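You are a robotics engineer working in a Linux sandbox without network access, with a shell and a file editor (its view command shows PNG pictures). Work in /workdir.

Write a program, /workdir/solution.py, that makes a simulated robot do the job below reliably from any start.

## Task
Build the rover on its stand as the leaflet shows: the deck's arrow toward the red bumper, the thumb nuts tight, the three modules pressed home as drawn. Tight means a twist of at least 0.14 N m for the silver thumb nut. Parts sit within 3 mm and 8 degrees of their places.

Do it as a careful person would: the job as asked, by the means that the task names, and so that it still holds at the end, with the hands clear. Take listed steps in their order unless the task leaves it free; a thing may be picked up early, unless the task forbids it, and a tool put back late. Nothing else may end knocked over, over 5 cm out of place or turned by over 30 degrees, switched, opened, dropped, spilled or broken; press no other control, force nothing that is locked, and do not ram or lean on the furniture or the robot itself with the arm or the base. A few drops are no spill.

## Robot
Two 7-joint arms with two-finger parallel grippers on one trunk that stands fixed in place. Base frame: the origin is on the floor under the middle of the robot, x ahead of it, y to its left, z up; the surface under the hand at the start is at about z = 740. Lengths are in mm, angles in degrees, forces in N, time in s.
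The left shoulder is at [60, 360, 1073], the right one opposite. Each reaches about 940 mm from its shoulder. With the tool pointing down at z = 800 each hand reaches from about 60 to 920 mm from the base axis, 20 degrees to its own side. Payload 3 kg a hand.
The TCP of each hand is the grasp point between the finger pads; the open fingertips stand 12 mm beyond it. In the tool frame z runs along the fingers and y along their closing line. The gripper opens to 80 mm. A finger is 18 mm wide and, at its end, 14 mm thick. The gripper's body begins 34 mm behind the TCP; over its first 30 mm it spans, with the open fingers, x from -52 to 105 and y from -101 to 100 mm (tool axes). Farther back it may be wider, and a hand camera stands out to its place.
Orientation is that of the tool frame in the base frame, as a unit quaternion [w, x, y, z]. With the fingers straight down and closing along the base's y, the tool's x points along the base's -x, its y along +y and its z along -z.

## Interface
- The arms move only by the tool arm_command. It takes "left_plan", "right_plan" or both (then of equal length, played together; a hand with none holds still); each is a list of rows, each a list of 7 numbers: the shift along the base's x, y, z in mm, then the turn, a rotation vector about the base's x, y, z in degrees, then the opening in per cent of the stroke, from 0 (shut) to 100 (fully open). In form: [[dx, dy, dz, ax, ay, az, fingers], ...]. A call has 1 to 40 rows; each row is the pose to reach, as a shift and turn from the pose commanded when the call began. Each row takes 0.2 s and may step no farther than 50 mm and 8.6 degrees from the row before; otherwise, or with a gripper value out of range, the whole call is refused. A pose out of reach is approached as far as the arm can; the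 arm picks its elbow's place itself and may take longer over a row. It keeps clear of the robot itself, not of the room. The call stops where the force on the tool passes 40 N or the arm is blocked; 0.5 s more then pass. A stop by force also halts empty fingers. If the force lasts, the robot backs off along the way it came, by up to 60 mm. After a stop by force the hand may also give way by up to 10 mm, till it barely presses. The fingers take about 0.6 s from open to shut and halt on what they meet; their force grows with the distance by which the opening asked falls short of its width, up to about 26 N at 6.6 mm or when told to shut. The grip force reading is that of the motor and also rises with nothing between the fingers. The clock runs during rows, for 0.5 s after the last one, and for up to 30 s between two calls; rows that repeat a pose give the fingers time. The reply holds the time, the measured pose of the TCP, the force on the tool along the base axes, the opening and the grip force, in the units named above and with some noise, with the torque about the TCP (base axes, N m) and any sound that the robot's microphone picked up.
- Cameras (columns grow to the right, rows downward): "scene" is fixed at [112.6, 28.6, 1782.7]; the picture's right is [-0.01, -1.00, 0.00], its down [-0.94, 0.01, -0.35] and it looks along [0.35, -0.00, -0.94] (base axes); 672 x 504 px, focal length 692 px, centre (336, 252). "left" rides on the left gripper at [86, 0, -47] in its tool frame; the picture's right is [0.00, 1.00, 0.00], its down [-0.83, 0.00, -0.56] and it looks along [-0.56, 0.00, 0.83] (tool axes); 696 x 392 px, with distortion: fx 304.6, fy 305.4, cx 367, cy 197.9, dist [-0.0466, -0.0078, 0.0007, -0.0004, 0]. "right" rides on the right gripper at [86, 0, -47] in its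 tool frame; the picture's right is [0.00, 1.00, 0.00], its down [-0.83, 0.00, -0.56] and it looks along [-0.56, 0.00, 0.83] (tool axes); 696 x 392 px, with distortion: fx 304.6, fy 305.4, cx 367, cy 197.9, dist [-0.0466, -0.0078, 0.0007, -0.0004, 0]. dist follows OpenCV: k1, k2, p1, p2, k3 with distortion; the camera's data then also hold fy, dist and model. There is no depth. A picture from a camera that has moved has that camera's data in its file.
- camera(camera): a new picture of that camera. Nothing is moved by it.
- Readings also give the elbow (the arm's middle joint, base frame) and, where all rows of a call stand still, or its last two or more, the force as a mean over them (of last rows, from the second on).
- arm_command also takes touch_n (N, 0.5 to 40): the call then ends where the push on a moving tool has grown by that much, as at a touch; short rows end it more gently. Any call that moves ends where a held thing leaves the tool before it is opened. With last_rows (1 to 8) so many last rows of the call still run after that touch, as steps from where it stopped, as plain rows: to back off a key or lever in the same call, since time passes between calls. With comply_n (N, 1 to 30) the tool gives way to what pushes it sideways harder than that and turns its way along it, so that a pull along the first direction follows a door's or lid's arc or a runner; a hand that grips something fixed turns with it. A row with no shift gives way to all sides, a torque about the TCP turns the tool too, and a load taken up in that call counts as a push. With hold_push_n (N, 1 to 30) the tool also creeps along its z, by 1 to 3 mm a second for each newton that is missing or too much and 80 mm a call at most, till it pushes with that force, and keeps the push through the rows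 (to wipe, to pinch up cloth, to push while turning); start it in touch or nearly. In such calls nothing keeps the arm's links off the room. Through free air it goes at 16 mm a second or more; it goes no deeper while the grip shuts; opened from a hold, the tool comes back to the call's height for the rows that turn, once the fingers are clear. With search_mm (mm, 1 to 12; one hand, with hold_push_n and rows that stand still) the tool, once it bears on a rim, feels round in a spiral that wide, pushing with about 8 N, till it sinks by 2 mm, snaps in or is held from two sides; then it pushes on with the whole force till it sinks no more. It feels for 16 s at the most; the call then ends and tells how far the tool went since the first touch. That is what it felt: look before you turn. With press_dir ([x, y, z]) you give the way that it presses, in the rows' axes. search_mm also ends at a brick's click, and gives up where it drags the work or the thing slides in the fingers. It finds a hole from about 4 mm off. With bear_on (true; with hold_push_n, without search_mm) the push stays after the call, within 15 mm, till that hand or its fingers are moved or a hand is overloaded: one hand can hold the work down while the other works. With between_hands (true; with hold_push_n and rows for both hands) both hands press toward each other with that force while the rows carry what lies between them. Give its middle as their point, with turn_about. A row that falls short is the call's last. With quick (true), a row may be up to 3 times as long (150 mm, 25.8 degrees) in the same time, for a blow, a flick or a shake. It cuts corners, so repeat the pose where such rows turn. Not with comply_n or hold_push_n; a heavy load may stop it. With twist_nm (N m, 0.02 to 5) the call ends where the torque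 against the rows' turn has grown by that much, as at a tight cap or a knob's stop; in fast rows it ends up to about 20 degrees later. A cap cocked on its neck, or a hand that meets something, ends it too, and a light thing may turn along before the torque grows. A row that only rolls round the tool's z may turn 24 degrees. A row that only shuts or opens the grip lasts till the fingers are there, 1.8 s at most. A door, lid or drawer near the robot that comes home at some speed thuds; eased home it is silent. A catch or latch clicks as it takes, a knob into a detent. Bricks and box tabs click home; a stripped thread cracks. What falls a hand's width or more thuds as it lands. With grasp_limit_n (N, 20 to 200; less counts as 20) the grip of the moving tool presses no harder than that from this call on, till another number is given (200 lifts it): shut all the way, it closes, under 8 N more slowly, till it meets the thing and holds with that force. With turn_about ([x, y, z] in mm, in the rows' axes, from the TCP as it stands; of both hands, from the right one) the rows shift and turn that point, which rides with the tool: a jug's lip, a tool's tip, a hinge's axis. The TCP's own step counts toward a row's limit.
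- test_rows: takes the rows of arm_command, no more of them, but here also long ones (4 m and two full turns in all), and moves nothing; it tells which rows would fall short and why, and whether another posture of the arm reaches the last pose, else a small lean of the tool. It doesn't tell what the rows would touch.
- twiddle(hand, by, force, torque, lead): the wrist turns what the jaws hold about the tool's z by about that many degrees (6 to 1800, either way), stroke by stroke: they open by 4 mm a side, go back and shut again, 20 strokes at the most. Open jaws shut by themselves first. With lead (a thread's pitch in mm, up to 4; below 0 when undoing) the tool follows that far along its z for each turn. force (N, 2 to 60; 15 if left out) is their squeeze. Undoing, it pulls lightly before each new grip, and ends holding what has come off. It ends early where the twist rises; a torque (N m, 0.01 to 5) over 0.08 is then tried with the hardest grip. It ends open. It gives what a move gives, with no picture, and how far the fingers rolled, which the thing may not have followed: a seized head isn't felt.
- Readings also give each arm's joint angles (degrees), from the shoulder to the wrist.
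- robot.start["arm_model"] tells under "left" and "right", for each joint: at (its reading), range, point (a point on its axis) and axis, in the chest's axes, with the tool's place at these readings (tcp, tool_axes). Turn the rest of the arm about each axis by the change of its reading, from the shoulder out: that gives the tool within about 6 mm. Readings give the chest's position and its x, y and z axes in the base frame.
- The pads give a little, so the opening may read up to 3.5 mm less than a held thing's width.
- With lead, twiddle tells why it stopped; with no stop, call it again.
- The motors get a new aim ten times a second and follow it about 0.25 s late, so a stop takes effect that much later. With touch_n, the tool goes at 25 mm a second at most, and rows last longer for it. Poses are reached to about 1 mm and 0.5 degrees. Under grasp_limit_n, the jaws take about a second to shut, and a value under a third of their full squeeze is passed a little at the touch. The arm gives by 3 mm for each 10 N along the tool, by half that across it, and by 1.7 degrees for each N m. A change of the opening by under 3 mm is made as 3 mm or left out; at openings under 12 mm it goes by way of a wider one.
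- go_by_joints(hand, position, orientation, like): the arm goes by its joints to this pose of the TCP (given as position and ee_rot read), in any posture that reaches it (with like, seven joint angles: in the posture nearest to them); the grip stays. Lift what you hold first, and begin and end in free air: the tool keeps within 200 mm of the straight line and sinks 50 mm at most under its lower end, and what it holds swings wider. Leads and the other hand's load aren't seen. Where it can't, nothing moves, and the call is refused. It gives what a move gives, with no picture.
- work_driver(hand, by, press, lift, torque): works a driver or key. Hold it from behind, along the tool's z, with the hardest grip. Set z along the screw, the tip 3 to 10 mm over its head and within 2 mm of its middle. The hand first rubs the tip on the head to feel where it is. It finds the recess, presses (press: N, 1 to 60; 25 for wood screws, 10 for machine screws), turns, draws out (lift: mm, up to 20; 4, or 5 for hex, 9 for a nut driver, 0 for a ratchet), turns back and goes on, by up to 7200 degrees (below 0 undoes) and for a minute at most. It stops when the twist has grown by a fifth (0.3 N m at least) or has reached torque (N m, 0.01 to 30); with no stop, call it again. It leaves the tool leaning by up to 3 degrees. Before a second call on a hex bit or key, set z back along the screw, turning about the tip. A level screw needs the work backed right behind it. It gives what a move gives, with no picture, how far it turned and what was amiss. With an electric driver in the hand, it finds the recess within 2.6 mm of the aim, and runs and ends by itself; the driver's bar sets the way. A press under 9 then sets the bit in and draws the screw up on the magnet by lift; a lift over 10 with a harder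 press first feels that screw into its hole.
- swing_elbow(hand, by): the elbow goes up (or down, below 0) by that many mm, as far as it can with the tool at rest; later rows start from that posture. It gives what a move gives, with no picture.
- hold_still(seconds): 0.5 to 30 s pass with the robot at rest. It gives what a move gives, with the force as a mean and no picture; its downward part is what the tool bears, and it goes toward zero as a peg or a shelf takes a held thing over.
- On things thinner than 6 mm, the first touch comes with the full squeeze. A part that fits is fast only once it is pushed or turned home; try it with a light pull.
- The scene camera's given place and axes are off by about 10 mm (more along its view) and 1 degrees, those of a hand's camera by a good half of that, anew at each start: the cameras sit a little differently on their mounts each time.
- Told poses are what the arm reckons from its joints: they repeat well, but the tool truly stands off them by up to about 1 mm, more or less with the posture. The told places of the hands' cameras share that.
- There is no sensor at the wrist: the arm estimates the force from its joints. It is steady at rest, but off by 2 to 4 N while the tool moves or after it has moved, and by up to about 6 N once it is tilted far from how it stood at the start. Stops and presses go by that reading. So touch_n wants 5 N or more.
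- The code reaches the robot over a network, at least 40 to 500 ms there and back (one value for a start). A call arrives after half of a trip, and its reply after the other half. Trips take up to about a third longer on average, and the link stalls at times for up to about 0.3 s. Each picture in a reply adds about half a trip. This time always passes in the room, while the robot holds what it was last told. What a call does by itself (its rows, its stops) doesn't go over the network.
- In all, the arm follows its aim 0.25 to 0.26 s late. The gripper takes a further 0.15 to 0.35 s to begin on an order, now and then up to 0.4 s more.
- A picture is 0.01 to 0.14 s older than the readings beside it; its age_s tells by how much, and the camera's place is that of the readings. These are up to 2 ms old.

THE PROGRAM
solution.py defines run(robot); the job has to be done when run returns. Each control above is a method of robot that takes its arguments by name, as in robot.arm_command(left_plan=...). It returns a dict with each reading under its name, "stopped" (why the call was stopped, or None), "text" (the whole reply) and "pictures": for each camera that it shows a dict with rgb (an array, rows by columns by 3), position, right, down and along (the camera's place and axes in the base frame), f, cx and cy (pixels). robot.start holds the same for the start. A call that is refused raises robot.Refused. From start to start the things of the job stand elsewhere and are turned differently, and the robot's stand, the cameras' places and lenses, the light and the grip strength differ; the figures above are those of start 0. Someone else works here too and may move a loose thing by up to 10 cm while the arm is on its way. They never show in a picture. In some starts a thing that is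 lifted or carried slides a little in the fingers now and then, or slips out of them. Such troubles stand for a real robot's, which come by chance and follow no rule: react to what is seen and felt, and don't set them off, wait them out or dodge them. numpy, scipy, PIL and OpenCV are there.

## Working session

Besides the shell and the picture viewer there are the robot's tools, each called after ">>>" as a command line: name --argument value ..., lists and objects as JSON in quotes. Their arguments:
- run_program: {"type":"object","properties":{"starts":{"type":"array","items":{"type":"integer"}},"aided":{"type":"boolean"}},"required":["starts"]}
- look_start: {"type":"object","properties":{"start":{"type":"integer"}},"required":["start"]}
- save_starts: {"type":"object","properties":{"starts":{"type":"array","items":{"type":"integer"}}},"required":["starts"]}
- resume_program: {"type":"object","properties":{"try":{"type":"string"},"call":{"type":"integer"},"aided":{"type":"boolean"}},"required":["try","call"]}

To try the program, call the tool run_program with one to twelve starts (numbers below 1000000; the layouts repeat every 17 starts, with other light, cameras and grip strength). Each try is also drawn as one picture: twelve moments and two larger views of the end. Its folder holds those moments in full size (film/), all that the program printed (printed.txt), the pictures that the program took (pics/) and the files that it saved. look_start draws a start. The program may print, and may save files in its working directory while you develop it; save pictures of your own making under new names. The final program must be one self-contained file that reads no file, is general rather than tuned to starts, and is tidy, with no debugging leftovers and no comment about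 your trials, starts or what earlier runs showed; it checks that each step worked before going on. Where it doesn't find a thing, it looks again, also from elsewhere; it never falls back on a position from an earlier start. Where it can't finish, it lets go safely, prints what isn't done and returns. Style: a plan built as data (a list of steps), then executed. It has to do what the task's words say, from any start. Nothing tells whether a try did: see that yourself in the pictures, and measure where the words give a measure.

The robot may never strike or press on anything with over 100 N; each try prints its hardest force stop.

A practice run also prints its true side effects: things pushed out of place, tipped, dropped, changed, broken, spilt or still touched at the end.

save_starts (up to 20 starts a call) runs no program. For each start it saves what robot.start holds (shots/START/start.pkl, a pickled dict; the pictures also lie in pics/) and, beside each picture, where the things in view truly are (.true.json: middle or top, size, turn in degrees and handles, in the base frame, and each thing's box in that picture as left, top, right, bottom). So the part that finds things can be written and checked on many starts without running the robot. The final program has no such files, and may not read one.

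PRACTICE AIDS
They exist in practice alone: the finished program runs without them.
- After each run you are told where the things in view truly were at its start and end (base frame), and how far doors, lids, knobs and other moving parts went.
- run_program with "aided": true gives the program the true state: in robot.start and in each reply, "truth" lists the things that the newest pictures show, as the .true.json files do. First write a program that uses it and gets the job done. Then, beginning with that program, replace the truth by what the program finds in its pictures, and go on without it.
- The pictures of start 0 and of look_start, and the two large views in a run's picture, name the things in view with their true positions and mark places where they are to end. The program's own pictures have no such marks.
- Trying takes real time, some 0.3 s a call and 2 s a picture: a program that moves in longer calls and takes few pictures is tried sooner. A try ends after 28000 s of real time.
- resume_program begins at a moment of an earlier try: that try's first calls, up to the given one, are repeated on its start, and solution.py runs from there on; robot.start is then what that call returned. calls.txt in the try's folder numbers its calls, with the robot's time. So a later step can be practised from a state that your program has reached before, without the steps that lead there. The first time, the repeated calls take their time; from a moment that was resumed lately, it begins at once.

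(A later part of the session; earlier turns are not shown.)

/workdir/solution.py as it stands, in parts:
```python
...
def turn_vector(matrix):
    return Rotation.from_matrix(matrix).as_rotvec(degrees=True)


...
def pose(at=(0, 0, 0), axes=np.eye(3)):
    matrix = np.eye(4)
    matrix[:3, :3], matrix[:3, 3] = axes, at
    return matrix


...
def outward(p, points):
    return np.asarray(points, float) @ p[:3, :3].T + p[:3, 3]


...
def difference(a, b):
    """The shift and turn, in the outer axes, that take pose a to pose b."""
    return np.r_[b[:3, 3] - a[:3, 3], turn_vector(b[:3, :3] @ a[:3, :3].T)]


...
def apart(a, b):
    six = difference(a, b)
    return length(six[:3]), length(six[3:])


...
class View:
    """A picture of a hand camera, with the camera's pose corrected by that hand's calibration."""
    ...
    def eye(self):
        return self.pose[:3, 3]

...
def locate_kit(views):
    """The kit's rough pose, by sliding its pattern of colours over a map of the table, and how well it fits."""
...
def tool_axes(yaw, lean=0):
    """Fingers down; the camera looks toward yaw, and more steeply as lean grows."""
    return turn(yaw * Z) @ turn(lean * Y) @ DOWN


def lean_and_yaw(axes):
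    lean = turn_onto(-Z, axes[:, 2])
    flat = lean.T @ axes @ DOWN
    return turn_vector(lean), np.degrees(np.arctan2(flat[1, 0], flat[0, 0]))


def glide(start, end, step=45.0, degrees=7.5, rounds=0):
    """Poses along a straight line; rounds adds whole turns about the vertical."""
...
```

View /workdir/start0/pics/000_scene.png

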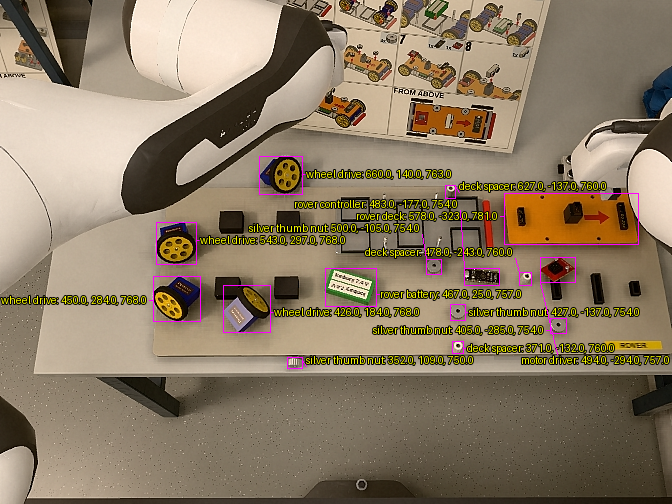

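```bash
cd /workdir && cat > dev/sheet.py <<'E'
import sys,pickle,cv2,numpy as np
d=pickle.load(open(sys.argv[1],'rb'))['log']; idx=eval(sys.argv[2]); sc=float(sys.argv[3]); cols=int(sys.argv[4])
ims=[cv2.putText(cv2.resize(d[i]['pic']['rgb'][...,::-1],None,fx=sc,fy=sc,interpolation=cv2.INTER_AREA),str(i),(4,14),0,.5,(255,255,0),1) for i in idx]
while len(ims)%cols: ims.append(ims[0]*0)
cv2.imwrite('/workdir/v/sheet.jpg',np.vstack([np.hstack(ims[i:i+cols]) for i in range(0,len(ims),cols)]),[1,92])
E
python dev/sheet.py runs/007_start3/survey.pkl "[0,1,2,3,4,9,14,15,16,19,21,23]" 0.72 3; wc v/truth.txt; cat v/truth.txt | cut -c1-900 | head -40
```

```text
  289  2615 18230 v/truth.txt
start 0 16
    deck spacer [371.0, -132.0, 760.0] [12.0, 12.0, 24.0] -82.0 0 [748.0, 772.0] 
    deck spacer [478.0, -243.0, 760.0] [12.0, 12.0, 24.0] -12.0 0 [748.0, 772.0] 
    deck spacer [627.0, -137.0, 760.0] [12.0, 12.0, 24.0] -90.0 0 [748.0, 772.0] 
    deck spacer [693.0, -418.0, 752.0] [12.0, 12.0, 24.0] 34.0 0 [740.0, 764.0] 
    motor driver [494.0, -294.0, 757.0] [34.0, 40.0, 19.0] 31.0 30 [741.0, 774.0] 
    rover battery [467.0, 25.0, 757.0] [36.0, 70.0, 19.0] -18.0 0 [748.0, 767.0] 
    rover controller [483.0, -177.0, 754.0] [21.0, 53.0, 12.0] -7.0 0 [748.0, 760.0] 
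    rover deck [578.0, -323.0, 781.0] [200.0, 86.0, 42.0] -90.0 0 [760.0, 802.0] 
    silver thumb nut [352.0, 109.0, 750.0] [22.0, 21.0, 12.0] 91.0 90 [740.0, 761.0] 
    silver thumb nut [405.0, -285.0, 754.0] [22.0, 21.0, 12.0] -3.0 0 [748.0, 760.0] 
    silver thumb nut [427.0, -137.0, 754.0] [22.0, 21.0, 12.0] -80.0 0 [748.0, 760.0] 
    silver thumb nut [500.0, -105.0, 754.0] [22.0, 21.0, 12.0] 88.0 0 [748.0, 760.0] 
    wheel drive [426.0, 184.0, 768.0] [60.0, 50.0, 60.0] 38.0 26 [731.0, 806.0] 
    wheel drive [450.0, 284.0, 768.0] [60.0, 50.0, 60.0] -122.0 26 [731.0, 806.0] 
    wheel drive [543.0, 297.0, 768.0] [60.0, 50.0, 60.0] -74.0 26 [731.0, 806.0] 
    wheel drive [660.0, 140.0, 763.0] [60.0, 50.0, 60.0] -35.0 36 [724.0, 802.0] 
start 1 16
    deck spacer [273.0, -15.0, 760.0]  30.0 0 [748.0, 772.0] 
    deck spacer [393.0, -296.0, 760.0]  68.0 0 [748.0, 772.0] 
    deck spacer [400.0, -100.0, 760.0]  -116.0 0 [748.0, 772.0] 
    deck spacer [404.0, -242.0, 760.0]  -59.0 0 [748.0, 772.0] 
    motor driver [334.0, -143.0, 758.0]  -79.0 3 [747.0, 769.0] 
    rover battery [369.0, 139.0, 757.0]  -163.0 0 [748.0, 767.0] 
    rover controller [331.0, -7.0, 754.0]  -24.0 0 [748.0, 760.0] 
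    rover deck [478.0, -173.0, 781.0]  -90.0 0 [760.0, 802.0] 
    silver thumb nut [255.0, -233.0, 748.0]  -150.0 22 [737.0, 759.0] 
    silver thumb nut [255.0, 201.0, 748.0]  147.0 21 [737.0, 759.0] 
    silver thumb nut [257.0, 83.0, 750.0]  58.0 49 [735.0, 766.0] 
    silver thumb nut [291.0, -69.0, 754.0]  15.0 0 [748.0, 760.0] 
    wheel drive [301.0, 444.0, 768.0]  50.0 26 [731.0, 806.0] 
    wheel drive [355.0, 272.0, 781.0]  -90.0 0 [751.0, 811.0] 
    wheel drive [402.0, 384.0, 768.0]  32.0 26 [731.0, 806.0] 
    wheel drive [538.0, 383.0, 768.0]  176.0 26 [731.0, 806.0] 
start 2 16
    deck spacer [271.0, -66.0, 760.0]  -24.0 0 [748.0, 772.0] 
    deck spacer [377.0, -111.0, 760.0]  9.0 0 [748.0, 772.0] 
    deck spacer [384.0, -13.0, 760.0]  -157.0 0 [748.0, 772.0] 
    deck spacer [581.0, -32.0, 752.0]  -119.0 0 [740.0, 764.0] 
    motor driver [411.0, -369.0, 750.0]  116.0 0 [740.0, 759.0] 
```

View /workdir/v/sheet.jpg

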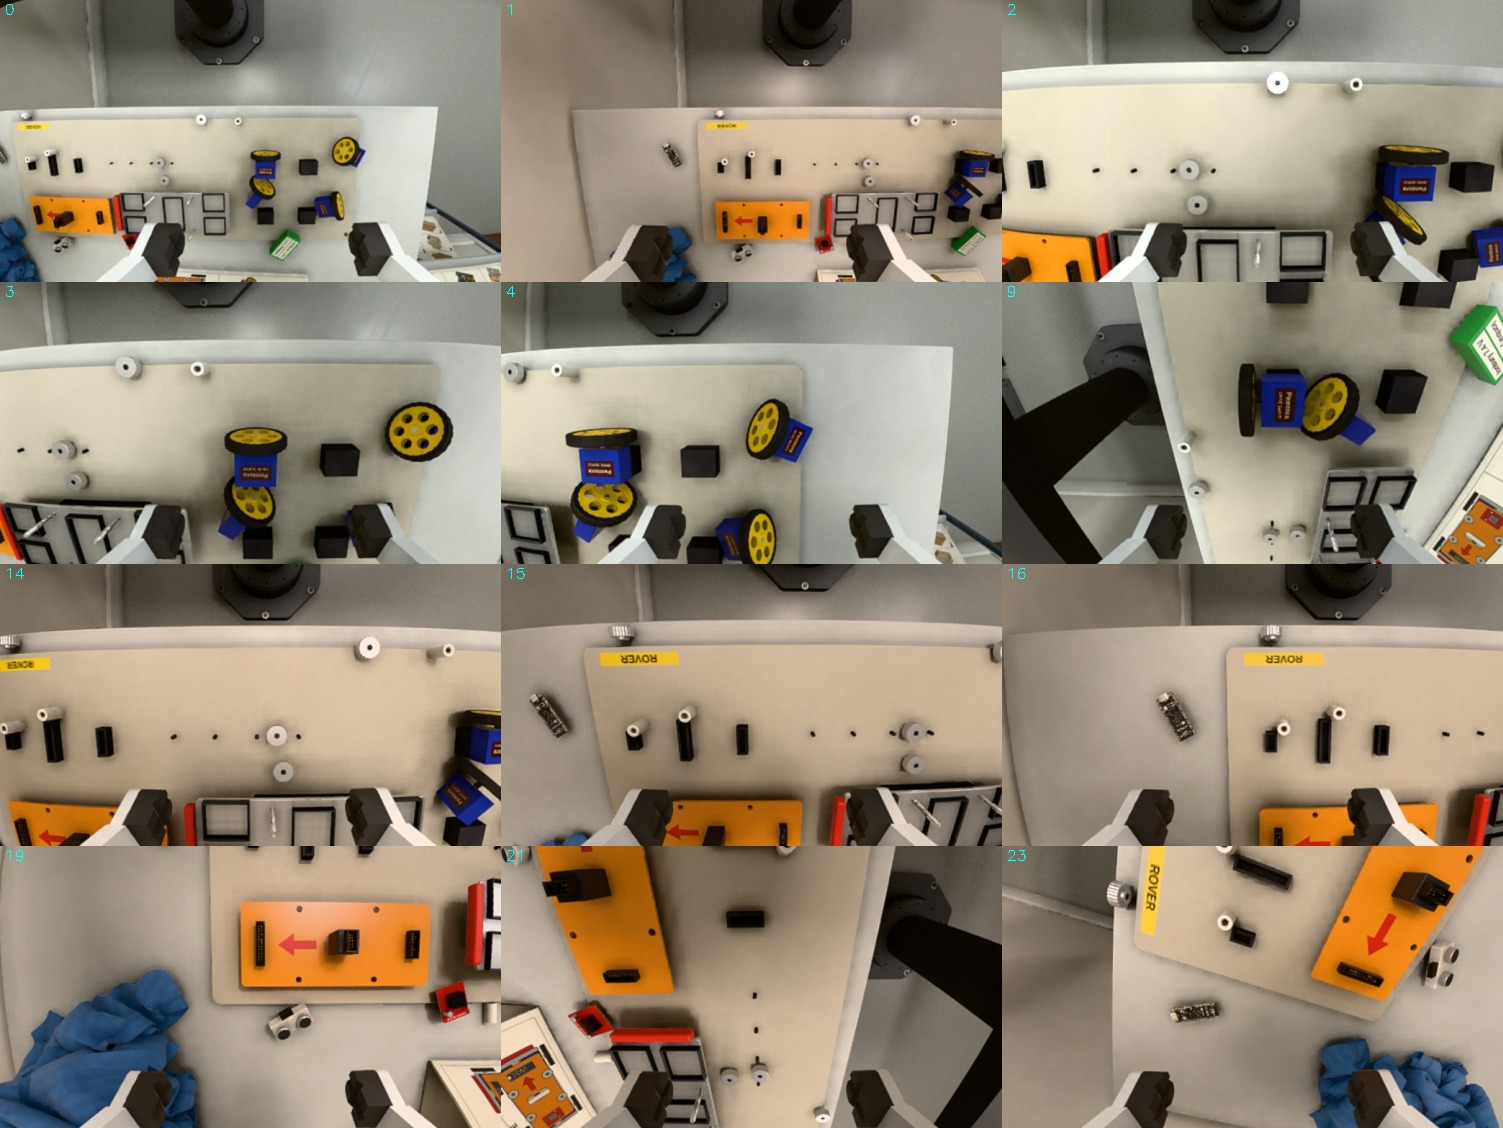

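```bash
cd /workdir
cat > dev/x_survey.py <<'E'

import pickle,time
OUT=open('log.txt','w')
def say(*a): print(*a,file=OUT,flush=True)
def rest(r): return [l for l in r['text'].split('\n') if not l.startswith(('left_','right_','chest','time_s'))]
class A:
    def __init__(s,robot,h):
        s.r=robot; s.h=h; s.read(robot.start); s.aim=s.tool; s.sign=1 if h=='left' else -1; s.sh=np.array([60,360*s.sign,1073.])
    def read(s,r):
        s.last=r; s.tool=pose(r[s.h+'_position'],Rotation.from_quat(r[s.h+'_ee_rot'],scalar_first=True).as_matrix()); s.q=np.array(r[s.h+'_joint angles'])
    def rows(s,ps): return [[*map(float,difference(s.aim,p)),100] for p in ps]
    def az(s,P):
        d=P[:3,3]-207*P[:3,2]-s.sh; return np.degrees(np.arctan2(d[1],d[0]))
    def roll(s,P): return (s.sign*(lean_and_yaw(P[:3,:3])[1]-s.az(P))+225)%360-225
    def go(s,P,hold=1,**k):
        want=s.sign*(s.roll(P)-s.q[6])+s.az(P)-s.az(s.aim); sw=(lean_and_yaw(P[:3,:3])[1]-lean_and_yaw(s.aim[:3,:3])[1]+180)%360-180
        ps=glide(s.aim,P,rounds=round((want-sw)/360))
        while ps:
            c,ps=ps[:20],ps[20:]
            s.read(s.r.arm_command(**{s.h+'_plan':s.rows(c+[c[-1]]*hold)},**k)); s.aim=c[-1]
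            if s.last['stopped'] or apart(s.aim,s.tool)[0]>3 or apart(s.aim,s.tool)[1]>2:
                say('short',s.h,np.round(apart(s.aim,s.tool),1),s.last['stopped'],s.q,rest(s.last)); s.aim=s.tool; break
    def snap(s):
        r=s.r.camera(camera=s.h); p=r['pictures'][s.h]; LOG.append(dict(pic=p,hand=s.h,aim=s.aim,truth=r.get('truth'),read={k:v for k,v in s.last.items() if k!='pictures'})); return View(p,s.h,80,np.eye(4))
    def reset(s,how):
        q=s.q.copy(); t=time.time(); e=s.last[s.h+'_elbow']; P=s.tool
        try:
            if how: s.read(s.r.swing_elbow(hand=s.h,by=200))
            else: s.read(s.r.go_by_joints(hand=s.h,position=s.last[s.h+'_position'],orientation=s.last[s.h+'_ee_rot'],like=[float(-s.sign*s.az(s.tool)),float(q[1]),0,float(q[3]),0,float(q[5]),float(s.roll(s.tool))]))
        except s.r.Refused as ex: say('refused',ex)
        say('reset',how,q,'->',s.q,e,s.last[s.h+'_elbow'],np.round(difference(P,s.tool),1),round(time.time()-t,1),rest(s.last)); s.aim=s.tool
LOG=[]
def run(robot):
    t0=time.time()
    arms={h:A(robot,h) for h in ('left','right')}; vs=[]
    for h,s in (('left',1),('right',-1)):
        arms[h].go(pose((520,s*220,1120),tool_axes(0,18)))
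    vs=[a.snap() for a in arms.values()]
    t=time.time(); K,sc=locate_kit(vs); say('kit',K[:3,3],turn_vector(K[:3,:3]),sc,time.time()-t)
    for h,s in (('left',-1),('right',1)):
        a=arms[h]; o=arms['right' if h=='left' else 'left']; o.go(pose((400,s*400,1100),tool_axes(0)))
        for x,y,yaw,lean in [(150,-60,-70,5),(380,-30,-60,10),(360,-140,0,28),(200,-140,0,12),(50,-140,0,28),(20,0,80,10),(180,-130,90,10),(330,20,100,10),(370,90,160,28),(210,90,180,16),(50,100,180,28),(230,-60,170,20)]:
            R=K[:3,:3]@tool_axes(90+s*yaw,lean); cam=outward(K,(s*x,y,15))-230*R@np.array([-.5623,0,.8269])
            a.go(pose(cam-R@np.array([86,0,-48.]),R)); a.snap(); say(h,x,y,yaw,a.q,round(a.roll(a.tool)))
        a.reset(s>0)
    say('survey real',time.time()-t0)
    pickle.dump(dict(log=LOG,K=K,model=robot.start['arm_model']),open('survey.pkl','wb'))
    a=arms['right']; rng=np.random.default_rng()
    for k in range(7):
        at=(rng.uniform(260,750),rng.uniform(-330,100),960); yaw=rng.uniform(-90,190); lean=rng.choice([-45,45])
        if at[0]>K[0,3]+60: at=(K[0,3],at[1],at[2])
        a.go(pose(at,tool_axes(yaw,0))); a.reset(k%2); a.go(pose(at,tool_axes(yaw,lean))); say('tilt',np.round(at),round(yaw),lean,a.q,round(a.roll(a.tool)),a.last['right_elbow']); a.go(pose(at,tool_axes(yaw,0)))
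E
cat dev/src/{a_geom,b_kit,c_view,f_arm}.py dev/x_survey.py > solution.py
```

```text
(no output)
```

>>> run_program --starts '[9,10,11,12,13,14,15,16]' --aided true

```text
start 9: the program ran to its end; ended at 146 s after 89 calls; force stops 0; side effects: none; picture: runs/008_start9/film.png
truly, at the start (base frame, mm): wheel drive middle [403.0, 203.0, 768.0], turned -93.0 degrees; wheel drive middle [658.0, 218.0, 763.0], turned -42.0 degrees; wheel drive middle [574.0, 184.0, 773.0], turned -99.0 degrees; wheel drive middle [521.0, 407.0, 768.0], turned 9.0 degrees; rover battery middle [398.0, 104.0, 757.0], turned -26.0 degrees; deck spacer middle [364.0, -170.0, 760.0], turned -138.0 degrees; deck spacer middle [489.0, -46.0, 760.0], turned 30.0 degrees; deck spacer middle [437.0, -210.0, 760.0], turned 59.0 degrees; deck spacer middle [433.0, -145.0, 760.0], turned -158.0 degrees; rover deck middle [578.0, -223.0, 781.0], turned -90.0 degrees; silver thumb nut middle [620.0, 16.0, 754.0], turned -76.0 degrees; silver thumb nut middle [355.0, -271.0, 748.0], turned -90.0 degrees; silver thumb nut middle [357.0, -40.0, 750.0], turned 153.0 degrees; silver thumb nut middle [357.0, -311.0, 750.0], turned 93.0 degrees; motor driver middle [498.0, -177.0, 758.0], turned 30.0 degrees; rover controller middle [464.0, -253.0, 758.0], turned -90.0 degrees
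truly, at the end (base frame, mm): wheel drive middle [403.0, 203.0, 768.0], turned -93.0 degrees; wheel drive middle [658.0, 218.0, 763.0], turned -42.0 degrees; wheel drive middle [574.0, 184.0, 773.0], turned -99.0 degrees; wheel drive middle [521.0, 407.0, 768.0], turned 9.0 degrees; rover battery middle [398.0, 104.0, 757.0], turned -26.0 degrees; deck spacer middle [364.0, -170.0, 760.0], turned -138.0 degrees; deck spacer middle [489.0, -46.0, 760.0], turned 30.0 degrees; deck spacer middle [437.0, -210.0, 760.0], turned 59.0 degrees; deck spacer middle [433.0, -145.0, 760.0], turned -158.0 degrees; rover deck middle [578.0, -223.0, 781.0], turned -90.0 degrees; silver thumb nut middle [620.0, 16.0, 754.0], turned -76.0 degrees; silver thumb nut middle [355.0, -271.0, 748.0], turned -90.0 degrees; silver thumb nut middle [357.0, -40.0, 750.0], turned 153.0 degrees; silver thumb nut middle [357.0, -311.0, 750.0], turned 93.0 degrees; motor driver middle [498.0, -177.0, 758.0], turned 30.0 degrees; rover controller middle [464.0, -253.0, 758.0], turned -90.0 degrees

start 10: the program ran to its end; ended at 165 s after 91 calls; force stops 0; side effects: none; picture: runs/008_start10/film.png
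truly, at the start (base frame, mm): wheel drive middle [379.0, 148.0, 768.0], turned 77.0 degrees; wheel drive middle [687.0, 156.0, 765.0], turned -62.0 degrees; wheel drive middle [558.0, 133.0, 768.0], turned -110.0 degrees; wheel drive middle [646.0, 323.0, 763.0], turned -74.0 degrees; rover battery middle [446.0, 12.0, 757.0], turned -78.0 degrees; deck spacer middle [373.0, 42.0, 760.0], turned -154.0 degrees; deck spacer middle [634.0, -114.0, 760.0], turned 69.0 degrees; deck spacer middle [501.0, -202.0, 760.0], turned -169.0 degrees; deck spacer middle [736.0, -297.0, 752.0], turned 60.0 degrees; rover deck middle [578.0, -273.0, 781.0], turned -90.0 degrees; silver thumb nut middle [351.0, -21.0, 750.0], turned 69.0 degrees; silver thumb nut middle [405.0, -301.0, 754.0], turned 150.0 degrees; silver thumb nut middle [355.0, -143.0, 748.0], turned -67.0 degrees; silver thumb nut middle [418.0, -86.0, 754.0], turned 146.0 degrees; motor driver middle [495.0, -452.0, 750.0], turned -18.0 degrees; rover controller middle [507.0, -270.0, 754.0], turned 168.0 degrees
truly, at the end (base frame, mm): wheel drive middle [379.0, 148.0, 768.0], turned 77.0 degrees; wheel drive middle [687.0, 156.0, 765.0], turned -62.0 degrees; wheel drive middle [558.0, 133.0, 768.0], turned -110.0 degrees; wheel drive middle [646.0, 323.0, 763.0], turned -74.0 degrees; rover battery middle [446.0, 12.0, 757.0], turned -78.0 degrees; deck spacer middle [373.0, 42.0, 760.0], turned -154.0 degrees; deck spacer middle [634.0, -114.0, 760.0], turned 69.0 degrees; deck spacer middle [501.0, -202.0, 760.0], turned -169.0 degrees; deck spacer middle [736.0, -297.0, 752.0], turned 60.0 degrees; rover deck middle [578.0, -273.0, 781.0], turned -90.0 degrees; silver thumb nut middle [351.0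, -21.0, 750.0], turned 69.0 degrees; silver thumb nut middle [405.0, -301.0, 754.0], turned 150.0 degrees; silver thumb nut middle [355.0, -143.0, 748.0], turned -67.0 degrees; silver thumb nut middle [418.0, -86.0, 754.0], turned 146.0 degrees; motor driver middle [495.0, -452.0, 750.0], turned -18.0 degrees; rover controller middle [507.0, -270.0, 754.0], turned 168.0 degrees

start 11: the program ran to its end; ended at 139 s after 86 calls; force stops 0; side effects: none; picture: runs/008_start11/film.png
truly, at the start (base frame, mm): wheel drive middle [358.0, 218.0, 768.0], turned -163.0 degrees; wheel drive middle [589.0, 241.0, 765.0], turned 111.0 degrees; wheel drive middle [492.0, 279.0, 768.0], turned 32.0 degrees; wheel drive middle [546.0, 374.0, 768.0], turned -134.0 degrees; rover battery middle [400.0, 139.0, 757.0], turned 125.0 degrees; deck spacer middle [305.0, -50.0, 752.0], turned -60.0 degrees; deck spacer middle [592.0, -28.0, 760.0], turned -99.0 degrees; deck spacer middle [480.0, -368.0, 752.0], turned 103.0 degrees; deck spacer middle [385.0, -304.0, 760.0], turned -165.0 degrees; rover deck middle [528.0, -223.0, 781.0], turned -90.0 degrees; silver thumb nut middle [348.0, -201.0, 754.0], turned 148.0 degrees; silver thumb nut middle [317.0, 8.0, 754.0], turned 30.0 degrees; silver thumb nut middle [316.0, 85.0, 754.0], turned 29.0 degrees; silver thumb nut middle [349.0, -277.0, 754.0], turned 130.0 degrees; motor driver middle [617.0, -223.0, 750.0], turned -65.0 degrees; rover controller middle [395.0, -394.0, 746.0], turned 36.0 degrees
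truly, at the end (base frame, mm): wheel drive middle [358.0, 218.0, 768.0], turned -163.0 degrees; wheel drive middle [589.0, 241.0, 765.0], turned 111.0 degrees; wheel drive middle [492.0, 279.0, 768.0], turned 32.0 degrees; wheel drive middle [546.0, 374.0, 768.0], turned -134.0 degrees; rover battery middle [400.0, 139.0, 757.0], turned 125.0 degrees; deck spacer middle [305.0, -50.0, 752.0], turned -60.0 degrees; deck spacer middle [592.0, -28.0, 760.0], turned -99.0 degrees; deck spacer middle [385.0, -304.0, 760.0], turned -165.0 degrees; rover deck middle [528.0, -223.0, 781.0], turned -90.0 degrees; silver thumb nut middle [348.0, -201.0, 754.0], turned 148.0 degrees; silver thumb nut middle [317.0, 8.0, 754.0], turned 30.0 degrees; silver thumb nut middle [316.0, 85.0, 754.0], turned 29.0 degrees; silver thumb nut middle [349.0, -277.0, 754.0], turned 130.0 degrees; motor driver middle [617.0, -223.0, 750.0], turned -65.0 degrees; range sensor middle [447.0, -185.0, 757.0], turned 138.0 degrees; rover chassis middle [508.0, 27.0, 794.0], turned -90.0 degrees

start 12: the program ran to its end; ended at 147 s after 88 calls; force stops 0; side effects: none; picture: runs/008_start12/film.png
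truly, at the start (base frame, mm): wheel drive middle [419.0, 30.0, 768.0], turned 109.0 degrees; wheel drive middle [538.0, 214.0, 780.0], turned -104.0 degrees; wheel drive middle [587.0, 87.0, 774.0], turned -76.0 degrees; wheel drive middle [630.0, 229.0, 768.0], turned 176.0 degrees; rover battery middle [650.0, 129.0, 756.0], turned -166.0 degrees; deck spacer middle [658.0, -99.0, 746.0], turned -93.0 degrees; deck spacer middle [641.0, -169.0, 760.0], turned 170.0 degrees; deck spacer middle [655.0, -371.0, 746.0], turned -92.0 degrees; deck spacer middle [677.0, -130.0, 752.0], turned -87.0 degrees; rover deck middle [578.0, -323.0, 781.0], turned -90.0 degrees; silver thumb nut middle [376.0, -157.0, 754.0], turned 129.0 degrees; silver thumb nut middle [352.0, 127.0, 750.0], turned 97.0 degrees; silver thumb nut middle [364.0, -336.0, 754.0], turned 12.0 degrees; silver thumb nut middle [366.0, -374.0, 754.0], turned 177.0 degrees; motor driver middle [463.0, -476.0, 750.0], turned -13.0 degrees; rover controller middle [487.0, -224.0, 754.0], turned -108.0 degrees
truly, at the end (base frame, mm): wheel drive middle [419.0, 30.0, 768.0], turned 109.0 degrees; wheel drive middle [538.0, 214.0, 780.0], turned -104.0 degrees; wheel drive middle [587.0, 87.0, 774.0], turned -76.0 degrees; wheel drive middle [630.0, 229.0, 768.0], turned 176.0 degrees; rover battery middle [650.0, 129.0, 756.0], turned -166.0 degrees; deck spacer middle [658.0, -99.0, 746.0], turned -93.0 degrees; deck spacer middle [641.0, -169.0, 760.0], turned 170.0 degrees; deck spacer middle [655.0, -371.0, 746.0], turned -92.0 degrees; deck spacer middle [677.0, -130.0, 752.0], turned -87.0 degrees; rover deck middle [578.0, -323.0, 781.0], turned -90.0 degrees; silver thumb nut middle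 [376.0, -157.0, 754.0], turned 129.0 degrees; silver thumb nut middle [352.0, 127.0, 750.0], turned 97.0 degrees; silver thumb nut middle [364.0, -336.0, 754.0], turned 12.0 degrees; silver thumb nut middle [366.0, -374.0, 754.0], turned 177.0 degrees; motor driver middle [463.0, -476.0, 750.0], turned -13.0 degrees; rover controller middle [487.0, -224.0, 754.0], turned -108.0 degrees

start 13: the program ran to its end; ended at 124 s after 85 calls; force stops 0; side effects: none; picture: runs/008_start13/film.png
truly, at the start (base frame, mm): wheel drive middle [586.0, 91.0, 765.0], turned 79.0 degrees; wheel drive middle [376.0, 195.0, 768.0], turned -119.0 degrees; wheel drive middle [383.0, 86.0, 779.0], turned -132.0 degrees; wheel drive middle [607.0, 197.0, 763.0], turned -84.0 degrees; rover battery middle [333.0, -66.0, 757.0], turned -1.0 degrees; deck spacer middle [318.0, -231.0, 760.0], turned -110.0 degrees; deck spacer middle [625.0, -184.0, 752.0], turned 121.0 degrees; deck spacer middle [435.0, -486.0, 760.0], turned 32.0 degrees; deck spacer middle [385.0, -231.0, 760.0], turned -58.0 degrees; rover deck middle [528.0, -373.0, 781.0], turned -90.0 degrees; silver thumb nut middle [325.0, -143.0, 754.0], turned -155.0 degrees; silver thumb nut middle [351.0, -347.0, 754.0], turned 68.0 degrees; silver thumb nut middle [444.0, -111.0, 754.0], turned -114.0 degrees; silver thumb nut middle [338.0, -471.0, 754.0], turned 86.0 degrees; motor driver middle [627.0, -389.0, 750.0], turned 33.0 degrees; rover controller middle [481.0, -573.0, 746.0], turned -58.0 degrees
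truly, at the end (base frame, mm): wheel drive middle [586.0, 91.0, 765.0], turned 79.0 degrees; wheel drive middle [376.0, 195.0, 768.0], turned -119.0 degrees; wheel drive middle [383.0, 86.0, 779.0], turned -132.0 degrees; wheel drive middle [607.0, 197.0, 763.0], turned -84.0 degrees; rover battery middle [333.0, -66.0, 757.0], turned -1.0 degrees; deck spacer middle [318.0, -231.0, 760.0], turned -110.0 degrees; deck spacer middle [625.0, -184.0, 752.0], turned 121.0 degrees; deck spacer middle [385.0, -231.0, 760.0], turned -58.0 degrees; rover deck middle [528.0, -373.0, 781.0], turned -90.0 degrees; silver thumb nut middle [325.0, -143.0, 754.0], turned -155.0 degrees; silver thumb nut middle [351.0, -347.0, 754.0], turned 68.0 degrees; silver thumb nut middle [444.0, -111.0, 754.0], turned -114.0 degrees; range sensor middle [442.0, -358.0, 757.0], turned -52.0 degrees; rover chassis middle [508.0, -123.0, 794.0], turned -90.0 degrees; rover work board middle [453.0, -118.0, 758.0], turned -90.0 degrees; leaflet middle [775.0, -156.0, 873.0], turned -90.0 degrees

start 14: the program ran to its end; ended at 153 s after 90 calls; force stops 0; side effects: none; picture: runs/008_start14/film.png
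truly, at the start (base frame, mm): wheel drive middle [402.0, 200.0, 772.0], turned -10.0 degrees; wheel drive middle [287.0, 41.0, 768.0], turned 133.0 degrees; wheel drive middle [531.0, 225.0, 765.0], turned 75.0 degrees; wheel drive middle [421.0, 350.0, 768.0], turned 101.0 degrees; rover battery middle [280.0, 217.0, 757.0], turned -178.0 degrees; deck spacer middle [324.0, -105.0, 760.0], turned -57.0 degrees; deck spacer middle [582.0, -236.0, 752.0], turned -5.0 degrees; deck spacer middle [563.0, -47.0, 752.0], turned -53.0 degrees; deck spacer middle [463.0, -391.0, 752.0], turned -116.0 degrees; rover deck middle [478.0, -223.0, 781.0], turned -90.0 degrees; silver thumb nut middle [292.0, -165.0, 754.0], turned 108.0 degrees; silver thumb nut middle [539.0, 24.0, 754.0], turned 75.0 degrees; silver thumb nut middle [399.0, 8.0, 754.0], turned -174.0 degrees; silver thumb nut middle [278.0, -277.0, 754.0], turned 126.0 degrees; motor driver middle [351.0, -161.0, 757.0], turned 74.0 degrees; rover controller middle [364.0, -253.0, 758.0], turned -90.0 degrees
truly, at the end (base frame, mm): wheel drive middle [402.0, 200.0, 772.0], turned -10.0 degrees; wheel drive middle [287.0, 41.0, 768.0], turned 133.0 degrees; wheel drive middle [531.0, 225.0, 765.0], turned 75.0 degrees; wheel drive middle [421.0, 350.0, 768.0], turned 101.0 degrees; rover battery middle [280.0, 217.0, 757.0], turned -178.0 degrees; deck spacer middle [324.0, -105.0, 760.0], turned -57.0 degrees; deck spacer middle [582.0, -236.0, 752.0], turned -5.0 degrees; deck spacer middle [563.0, -47.0, 752.0], turned -53.0 degrees; deck spacer middle [463.0, -391.0, 752.0], turned -116.0 degrees; rover deck middle [478.0, -223.0, 781.0], turned -90.0 degrees; silver thumb nut middle [292.0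, -165.0, 754.0], turned 108.0 degrees; silver thumb nut middle [539.0, 24.0, 754.0], turned 75.0 degrees; silver thumb nut middle [399.0, 8.0, 754.0], turned -174.0 degrees; silver thumb nut middle [278.0, -277.0, 754.0], turned 126.0 degrees; motor driver middle [351.0, -161.0, 757.0], turned 74.0 degrees; rover controller middle [364.0, -253.0, 758.0], turned -90.0 degrees

start 15: the program ran to its end; ended at 173 s after 86 calls; force stops 0; side effects: none; picture: runs/008_start15/film.png
truly, at the start (base frame, mm): wheel drive middle [331.0, 145.0, 768.0], turned 131.0 degrees; wheel drive middle [483.0, 296.0, 768.0], turned 20.0 degrees; wheel drive middle [608.0, 299.0, 763.0], turned -85.0 degrees; wheel drive middle [523.0, 395.0, 768.0], turned -15.0 degrees; rover battery middle [330.0, 302.0, 757.0], turned 150.0 degrees; deck spacer middle [319.0, 87.0, 760.0], turned 3.0 degrees; deck spacer middle [447.0, -130.0, 760.0], turned 144.0 degrees; deck spacer middle [381.0, -113.0, 760.0], turned 163.0 degrees; deck spacer middle [624.0, -128.0, 752.0], turned 71.0 degrees; rover deck middle [528.0, -223.0, 781.0], turned -90.0 degrees; silver thumb nut middle [378.0, 7.0, 754.0], turned -128.0 degrees; silver thumb nut middle [599.0, 28.0, 750.0], turned -94.0 degrees; silver thumb nut middle [325.0, -234.0, 754.0], turned -44.0 degrees; silver thumb nut middle [317.0, 12.0, 754.0], turned -16.0 degrees; motor driver middle [416.0, -43.0, 758.0], turned 81.0 degrees; rover controller middle [410.0, -229.0, 755.0], turned -140.0 degrees
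truly, at the end (base frame, mm): wheel drive middle [331.0, 145.0, 768.0], turned 131.0 degrees; wheel drive middle [483.0, 296.0, 768.0], turned 20.0 degrees; wheel drive middle [608.0, 299.0, 763.0], turned -85.0 degrees; wheel drive middle [523.0, 395.0, 768.0], turned -15.0 degrees; rover battery middle [330.0, 302.0, 757.0], turned 150.0 degrees; deck spacer middle [319.0, 87.0, 760.0], turned 3.0 degrees; deck spacer middle [447.0, -130.0, 760.0], turned 144.0 degrees; deck spacer middle [381.0, -113.0, 760.0], turned 163.0 degrees; deck spacer middle [624.0, -128.0, 752.0], turned 71.0 degrees; rover deck middle [528.0, -223.0, 781.0], turned -90.0 degrees; silver thumb nut middle [378.0, 7.0, 754.0], turned -128.0 degrees; silver thumb nut middle [599.0, 28.0, 750.0], turned -94.0 degrees; silver thumb nut middle [325.0, -234.0, 754.0], turned -44.0 degrees; silver thumb nut middle [317.0, 12.0, 754.0], turned -16.0 degrees; motor driver middle [416.0, -43.0, 758.0], turned 81.0 degrees; rover controller middle [410.0, -229.0, 755.0], turned -140.0 degrees

start 16: the program ran to its end; ended at 155 s after 88 calls; force stops 0; side effects: none; picture: runs/008_start16/film.png
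truly, at the start (base frame, mm): wheel drive middle [538.0, 196.0, 773.0], turned -24.0 degrees; wheel drive middle [421.0, 325.0, 768.0], turned -116.0 degrees; wheel drive middle [571.0, 351.0, 768.0], turned 61.0 degrees; wheel drive middle [650.0, 195.0, 765.0], turned 139.0 degrees; rover battery middle [452.0, 84.0, 757.0], turned -178.0 degrees; deck spacer middle [376.0, 210.0, 760.0], turned 8.0 degrees; deck spacer middle [472.0, -202.0, 760.0], turned -179.0 degrees; deck spacer middle [636.0, -71.0, 760.0], turned -62.0 degrees; deck spacer middle [452.0, -398.0, 760.0], turned 89.0 degrees; rover deck middle [578.0, -273.0, 781.0], turned -90.0 degrees; silver thumb nut middle [495.0, -33.0, 754.0], turned 146.0 degrees; silver thumb nut middle [372.0, 34.0, 754.0], turned 69.0 degrees; silver thumb nut middle [377.0, -151.0, 754.0], turned 57.0 degrees; silver thumb nut middle [357.0, -369.0, 750.0], turned 154.0 degrees; motor driver middle [537.0, -430.0, 750.0], turned 114.0 degrees; rover controller middle [649.0, -234.0, 746.0], turned 0.0 degrees
truly, at the end (base frame, mm): wheel drive middle [538.0, 196.0, 773.0], turned -24.0 degrees; wheel drive middle [421.0, 325.0, 768.0], turned -116.0 degrees; wheel drive middle [571.0, 351.0, 768.0], turned 61.0 degrees; wheel drive middle [650.0, 195.0, 765.0], turned 139.0 degrees; rover battery middle [452.0, 84.0, 757.0], turned -178.0 degrees; deck spacer middle [376.0, 210.0, 760.0], turned 8.0 degrees; deck spacer middle [472.0, -202.0, 760.0], turned -179.0 degrees; deck spacer middle [636.0, -71.0, 760.0], turned -62.0 degrees; deck spacer middle [452.0, -398.0, 760.0], turned 89.0 degrees; rover deck middle [578.0, -273.0, 781.0], turned -90.0 degrees; silver thumb nut middle [495.0, -33.0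, 754.0], turned 146.0 degrees; silver thumb nut middle [372.0, 34.0, 754.0], turned 69.0 degrees; silver thumb nut middle [377.0, -151.0, 754.0], turned 57.0 degrees; silver thumb nut middle [357.0, -369.0, 750.0], turned 154.0 degrees; motor driver middle [537.0, -430.0, 750.0], turned 114.0 degrees; rover controller middle [649.0, -234.0, 746.0], turned 0.0 degrees
```

```bash
cd /workdir && grep -hE "^(short|refused)" runs/008_start*/log.txt | cut -c1-260; echo; grep -E "^(right|reset|tilt)" runs/008_start10/log.txt | sed 's/  */ /g' | cut -c1-230; grep -hE "^(tilt)" runs/008_start1[1-4]/log.txt | sed 's/  */ /g'; python - <<'E'
import pickle,glob
seen={}
for f in sorted(glob.glob('runs/00[78]_start*/survey.pkl')):
    d=pickle.load(open(f,'rb')); s=int(f.split('start')[1].split('/')[0])%17; T={}
    for e in d['log']:
        for t in (e.get('truth') or [])+e['read']['truth']: T[(t['name'],tuple(t['centre']))]=t
    import json
    for g in glob.glob(f'shots/{s}/pics/*.true.json'):
        j=json.load(open(g)); j=j if isinstance(j,list) else [v for v in j.values() if isinstance(v,list)][0]
        for t in j: T.setdefault((t['name'],tuple(t['centre'])),t)
    seen[s]=list(T.values())
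pickle.dump(seen,open('dev/truth.pkl','wb'))
for s in sorted(seen):
    print(s,len(seen[s]),[(t['name'][:7],t['centre'],t['size'] if s in(0,13) else '',t['yaw'],t.get('tilt')) for t in seen[s] if t['name'] in('range sensor','leaflet') or (s==13 and t['name'].startswith('rover') and t['name'][6] in 'cw')])
print({t['name'] for s in seen for t in seen[s]})
E
```

```text
short right [ 2.  35.8] stopped in row 3 (right hand): the arm was blocked (forearm on something outside); the commanded pose is now the measured one [ 65.  -55.6 -49.7 173.6 -53.   52.3  34.5] ["right hand out of reach, approached as far as the arm can: row 3

reset False [ 5.6 -1.3 9.7 154.3 -43.2 11.9 -113.6] -> [ 5.6 -1.2 9.8 154.2 -43.2 12. -113.5] [133.0, 338.9, 1391.1] [133.0, 338.9, 1391.1] [ 0.3 -0.2 0. 0. 0. 0. ] 0.6 []
right 150 -60 -70 [ 0.8 5.4 25.7 141.8 5. 32.8 92.2] 95
right 380 -30 -60 [-15.8 3.8 11.1 141.1 11.5 41.5 46.2] 54
right 360 -140 0 [-14.8 4.7 12.7 138.3 -2.1 65.3 -0.8] -2
right 200 -140 0 [ -2.2 -7.4 24.1 153. 10.5 45.5 13.4] 21
right 50 -140 0 [ 2.3 18.8 31.1 122.3 6.1 65.2 30.2] 31
right 20 0 80 [ 2.5 25.2 33. 113.9 -25.4 54.6 -29.6] -46
right 180 -130 90 [ -8.9 -7.7 33.8 154.4 -8.1 36.3 -58.9] -64
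right 330 20 100 [-20.4 10.7 21.3 133.9 -23.2 36.6 -80.6] -97
right 370 90 160 [ -19.1 14.1 11.7 135. -67.6 9. -103. ] -158
right 210 90 180 [ -23.9 22.7 35.7 124.8 -38.4 25.1 -138.6] -166
right 50 100 180 [ 2.5 25.4 24.1 119. -64.5 22.8 -100.1] -148
right 230 -60 170 [ -12.5 -2.8 23.4 156.8 -39.7 8.8 -120.7] -151
reset True [ -12.5 -2.8 23.4 156.8 -39.7 8.8 -120.7] -> [ -12.5 -2.8 23.4 156.8 -39.7 9. -120.7] [126.2, -341.0, 1392.1] [126.2, -341.0, 1392.1] [ 0.2 0.2 -0.1 0. 0.1 -0.1] 0.5 ['right hand out of reach, approached as far as the a
reset 0 [ 22.5 -33.3 24.2 166.7 18.1 45.9 -103.8] -> [ 43.8 -31. -0.5 167.2 -0.5 44. -90.4] [-55.0, -370.9, 1378.0] [-6.1, -424.0, 1386.1] [ 0.1 0. -0.5 0. 0.1 0.1] 0.8 []
tilt [ 294. -140. 960.] 134 -45 [ 57.6 -23.4 -35.6 160.7 34.4 59.4 -131.2] -115 [66.1, -440.1, 1390.0]
reset 1 [ 26.4 -10.4 9. 148.4 2.2 42.2 -19.8] -> [ 26.5 -10.5 9. 148.5 2.2 42.2 -19.9] [74.8, -338.0, 1399.0] [74.8, -338.0, 1399.0] [0. 0. 0.1 0. 0. 0.1] 0.4 ['right hand out of reach, approached as far as the arm can: row 1']
tilt [ 411. -112. 960.] 53 45 [ 28.4 15.5 12. 115.5 -11.7 93.9 -7.5] -13 [194.2, -268.1, 1355.9]
reset 0 [ 98.6 -13.4 -40.6 148.3 -13.1 42.7 -208.5] -> [ 98.6 -13.3 -40.5 148.3 -13. 42.7 -208.5] [115.0, -364.1, 1394.9] [115.0, -364.1, 1394.9] [-0.1 0. 0. -0. 0.2 -0. ] 0.5 []
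tilt [282. 9. 960.] -83 45 [ 76.3 -15.3 -19.2 157.9 89.8 22.6 57. ] 126 [84.1, -373.9, 1398.0]
reset 1 [ 48.2 2.1 -37.1 134.5 2.4 43.7 -11. ] -> [ 48.2 2.1 -37.1 134.5 2.3 43.7 -11. ] [148.8, -335.1, 1386.0] [149.2, -336.1, 1386.1] [-0.1 0.3 0. -0. -0. 0.1] 0.7 ['right hand out of reach, approached as far as the arm can: ro
tilt [ 556. -262. 960.] 20 -45 [109.8 -21.5 -93.4 156.9 28.3 -27.2 -43.3] -12 [178.1, -445.1, 1365.2]
reset 0 [ 59.8 9.7 -20.4 124.2 4.3 46.8 1.8] -> [ 40.3 9.1 -0.6 124.3 -0.3 46.8 5. ] [150.0, -262.0, 1370.9] [161.1, -275.9, 1372.0] [ 0.1 -0.5 0.4 0. 0. 0. ] 0.8 []
tilt [487. -7. 960.] 35 45 [ 38.4 37.9 0.3 79.4 2.4 107.6 3.4] 4 [262.9, -198.9, 1271.9]
reset 1 [ 30.7 -36.8 -4.1 171.1 -3.2 45.3 0.5] -> [ 30.7 -36.6 -4.1 171. -3.3 45.4 0.5] [-43.1, -428.1, 1375.1] [-42.0, -428.0, 1376.1] [ 0.3 0.2 0.1 -0.1 0.1 0. ] 0.5 ['right hand out of reach, approached as far as the arm can: r
tilt [ 325. -223. 960.] 29 -45 [ 65. -55.6 -49.7 173.6 -53. 52.3 34.5] -1 [19.1, -595.9, 1294.9]
reset 0 [ 125.3 -18.3 -104.8 129.5 -23.8 48. 43.3] -> [1.920e+01 4.800e+00 2.000e-01 1.303e+02 1.000e-01 4.470e+01 2.630e+01] [193.9, -411.1, 1366.0] [162.9, -324.1, 1381.0] [ 0.1 0.6 -0.1 -0.1 0. 0.3] 2.0 ['hardest press of base,
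tilt [ 556. -185. 960.] -7 -45 [106.7 27.5 -78.2 153. 14.8 -14. 30.3] 36 [91.0, -183.0, 1346.1]
tilt [ 326. -124. 960.] 14 45 [ 39.8 2.9 -6.1 132.8 14.1 87.6 13.8] 20 [141.0, -304.1, 1384.1]
tilt [ 326. -210. 960.] 93 45 [ 33.1 -13.1 14.4 152.3 -29. 76. -30.2] -44 [54.1, -339.1, 1399.2]
tilt [512. -51. 960.] 82 45 [ 44.9 28.6 -1.2 96.2 -25.2 93.1 -30.8] -38 [218.8, -203.0, 1311.0]
tilt [ 512. -267. 960.] 152 -45 [ 15.5 17.6 -14. 113.2 23.6 91.9 -160.6] -150 [231.0, -332.9, 1349.9]
tilt [403. -18. 960.] 12 45 [ 24.3 21.9 14.3 107. 14. 92.4 23.1] 26 [226.8, -261.9, 1336.1]
tilt [346. -67. 960.] 16 45 [ 27.5 10.8 10.9 122.5 13.7 89.4 17.2] 22 [176.0, -282.1, 1368.0]
tilt [512. 39. 960.] 123 45 [ 60.2 25.9 -8.3 103.1 -40.2 73.4 -51.5] -69 [174.9, -182.0, 1321.9]
tilt [ 529. -137. 960.] 52 -45 [ 23.1 -0.2 4.8 141.9 102.7 17.1 -121. ] -36 [132.1, -322.1, 1389.1]
tilt [ 317. -166. 960.] 106 45 [ 27.9 -12.9 27.4 151.5 -30. 72.9 -35. ] -49 [42.9, -326.1, 1397.1]
tilt [568. -51. 960.] -24 -45 [ 49.3 12.5 -12. 125.8 -67.5 39.6 116.2] 69 [169.1, -260.0, 1364.1]
tilt [ 559. -172. 960.] 149 -45 [ 0.8 24.9 10.7 102.9 24.5 87.9 -145.9] -139 [267.2, -341.9, 1325.0]
tilt [566. 99. 960.] -34 45 [22.4 42.9 12.8 76.3 32.5 82.6 57.4] 66 [306.0, -239.0, 1250.1]
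tilt [623. -37. 960.] 176 45 [ 36.7 17.7 -7.1 119.6 -80.5 22. -72.8] -137 [206.1, -263.9, 1348.9]
tilt [469. 66. 960.] 62 -45 [ 16.4 14.1 36.3 125. 114.5 1.5 -127.8] -22 [182.0, -272.9, 1362.9]
tilt [ 311. -185. 960.] 106 45 [ 25.5 -17. 29.1 155.2 -28.7 71.1 -37.3] -50 [22.0, -334.0, 1396.0]
tilt [508. 52. 960.] 61 45 [ 43.8 49.9 4.8 59.2 -13.8 114.9 -13.4] -15 [268.0, -151.2, 1214.2]
tilt [ 508. -227. 960.] 92 45 [ 22.1 8.3 8.7 127.8 -41.3 74.9 -38.2] -59 [172.0, -300.7, 1374.0]
tilt [ 508. -155. 960.] 35 45 [20.5 26.1 7.6 99. -8.1 99.9 -4.4] -8 [255.0, -275.0, 1321.0]
tilt [508. 40. 960.] 58 45 [ 45.5 48.4 -0.2 61.8 -9.5 114.3 -12.9] -13 [263.9, -153.0, 1221.0]
tilt [383. 75. 960.] 61 45 [ 50.5 35.1 5.9 84.2 -6.6 105.6 -3.3] -6 [211.6, -161.9, 1284.1]
tilt [ 508. -232. 960.] 101 -45 [ 12.9 1.5 -10.9 137.8 52.7 62.2 -133.6] -103 [149.9, -354.9, 1387.1]
tilt [ 482. -290. 960.] -76 -45 [-55.8 -23.9 79.5 146.6 -28.4 48.5 118.5] 105 [63.0, -220.2, 1368.0]
tilt [ 464. -309. 960.] 185 -45 [ 2.1 12.9 4.6 118.9 0.4 93.5 -178.3] -179 [209.9, -348.0, 1363.0]
tilt [484. 53. 960.] 131 45 [ 60.5 22.5 -5. 108.2 -44.1 70.5 -51.6] -73 [162.9, -192.0, 1333.0]
tilt [312. 68. 960.] -48 45 [ 50. 2.6 -2.4 137.2 59.9 54.9 52. ] 89 [124.9, -288.0, 1385.0]
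tilt [ 464. -316. 960.] 141 45 [-18.2 -21. 29.1 162. -76.5 23.8 -60. ] -116 [29.1, -307.0, 1393.9]
tilt [ 464. -194. 960.] -32 -45 [-34.3 -27.8 64.8 157.6 -48.9 19.6 109. ] 73 [6.0, -233.0, 1368.9]
tilt [ 357. -320. 960.] 68 45 [ 2.8 -13.5 22.3 152.1 -25.4 76.6 -30.5] -41 [58.9, -328.9, 1398.0]
0 16 []
1 16 []
2 16 []
3 16 []
4 16 []
5 16 []
6 16 []
7 16 []
8 16 []
9 16 []
10 16 []
11 16 []
12 16 []
13 16 [('rover c', [481.0, -573.0, 746.0], [21.0, 53.0, 12.0], -58.0, 0)]
14 16 []
15 16 []
16 18 [('range s', [491.0, -317.0, 760.0], '', -78.0, 102)]
{'rover battery', 'wheel drive', 'silver thumb nut', 'rover deck', 'rover chassis', 'deck spacer', 'motor driver', 'rover controller', 'range sensor'}
```

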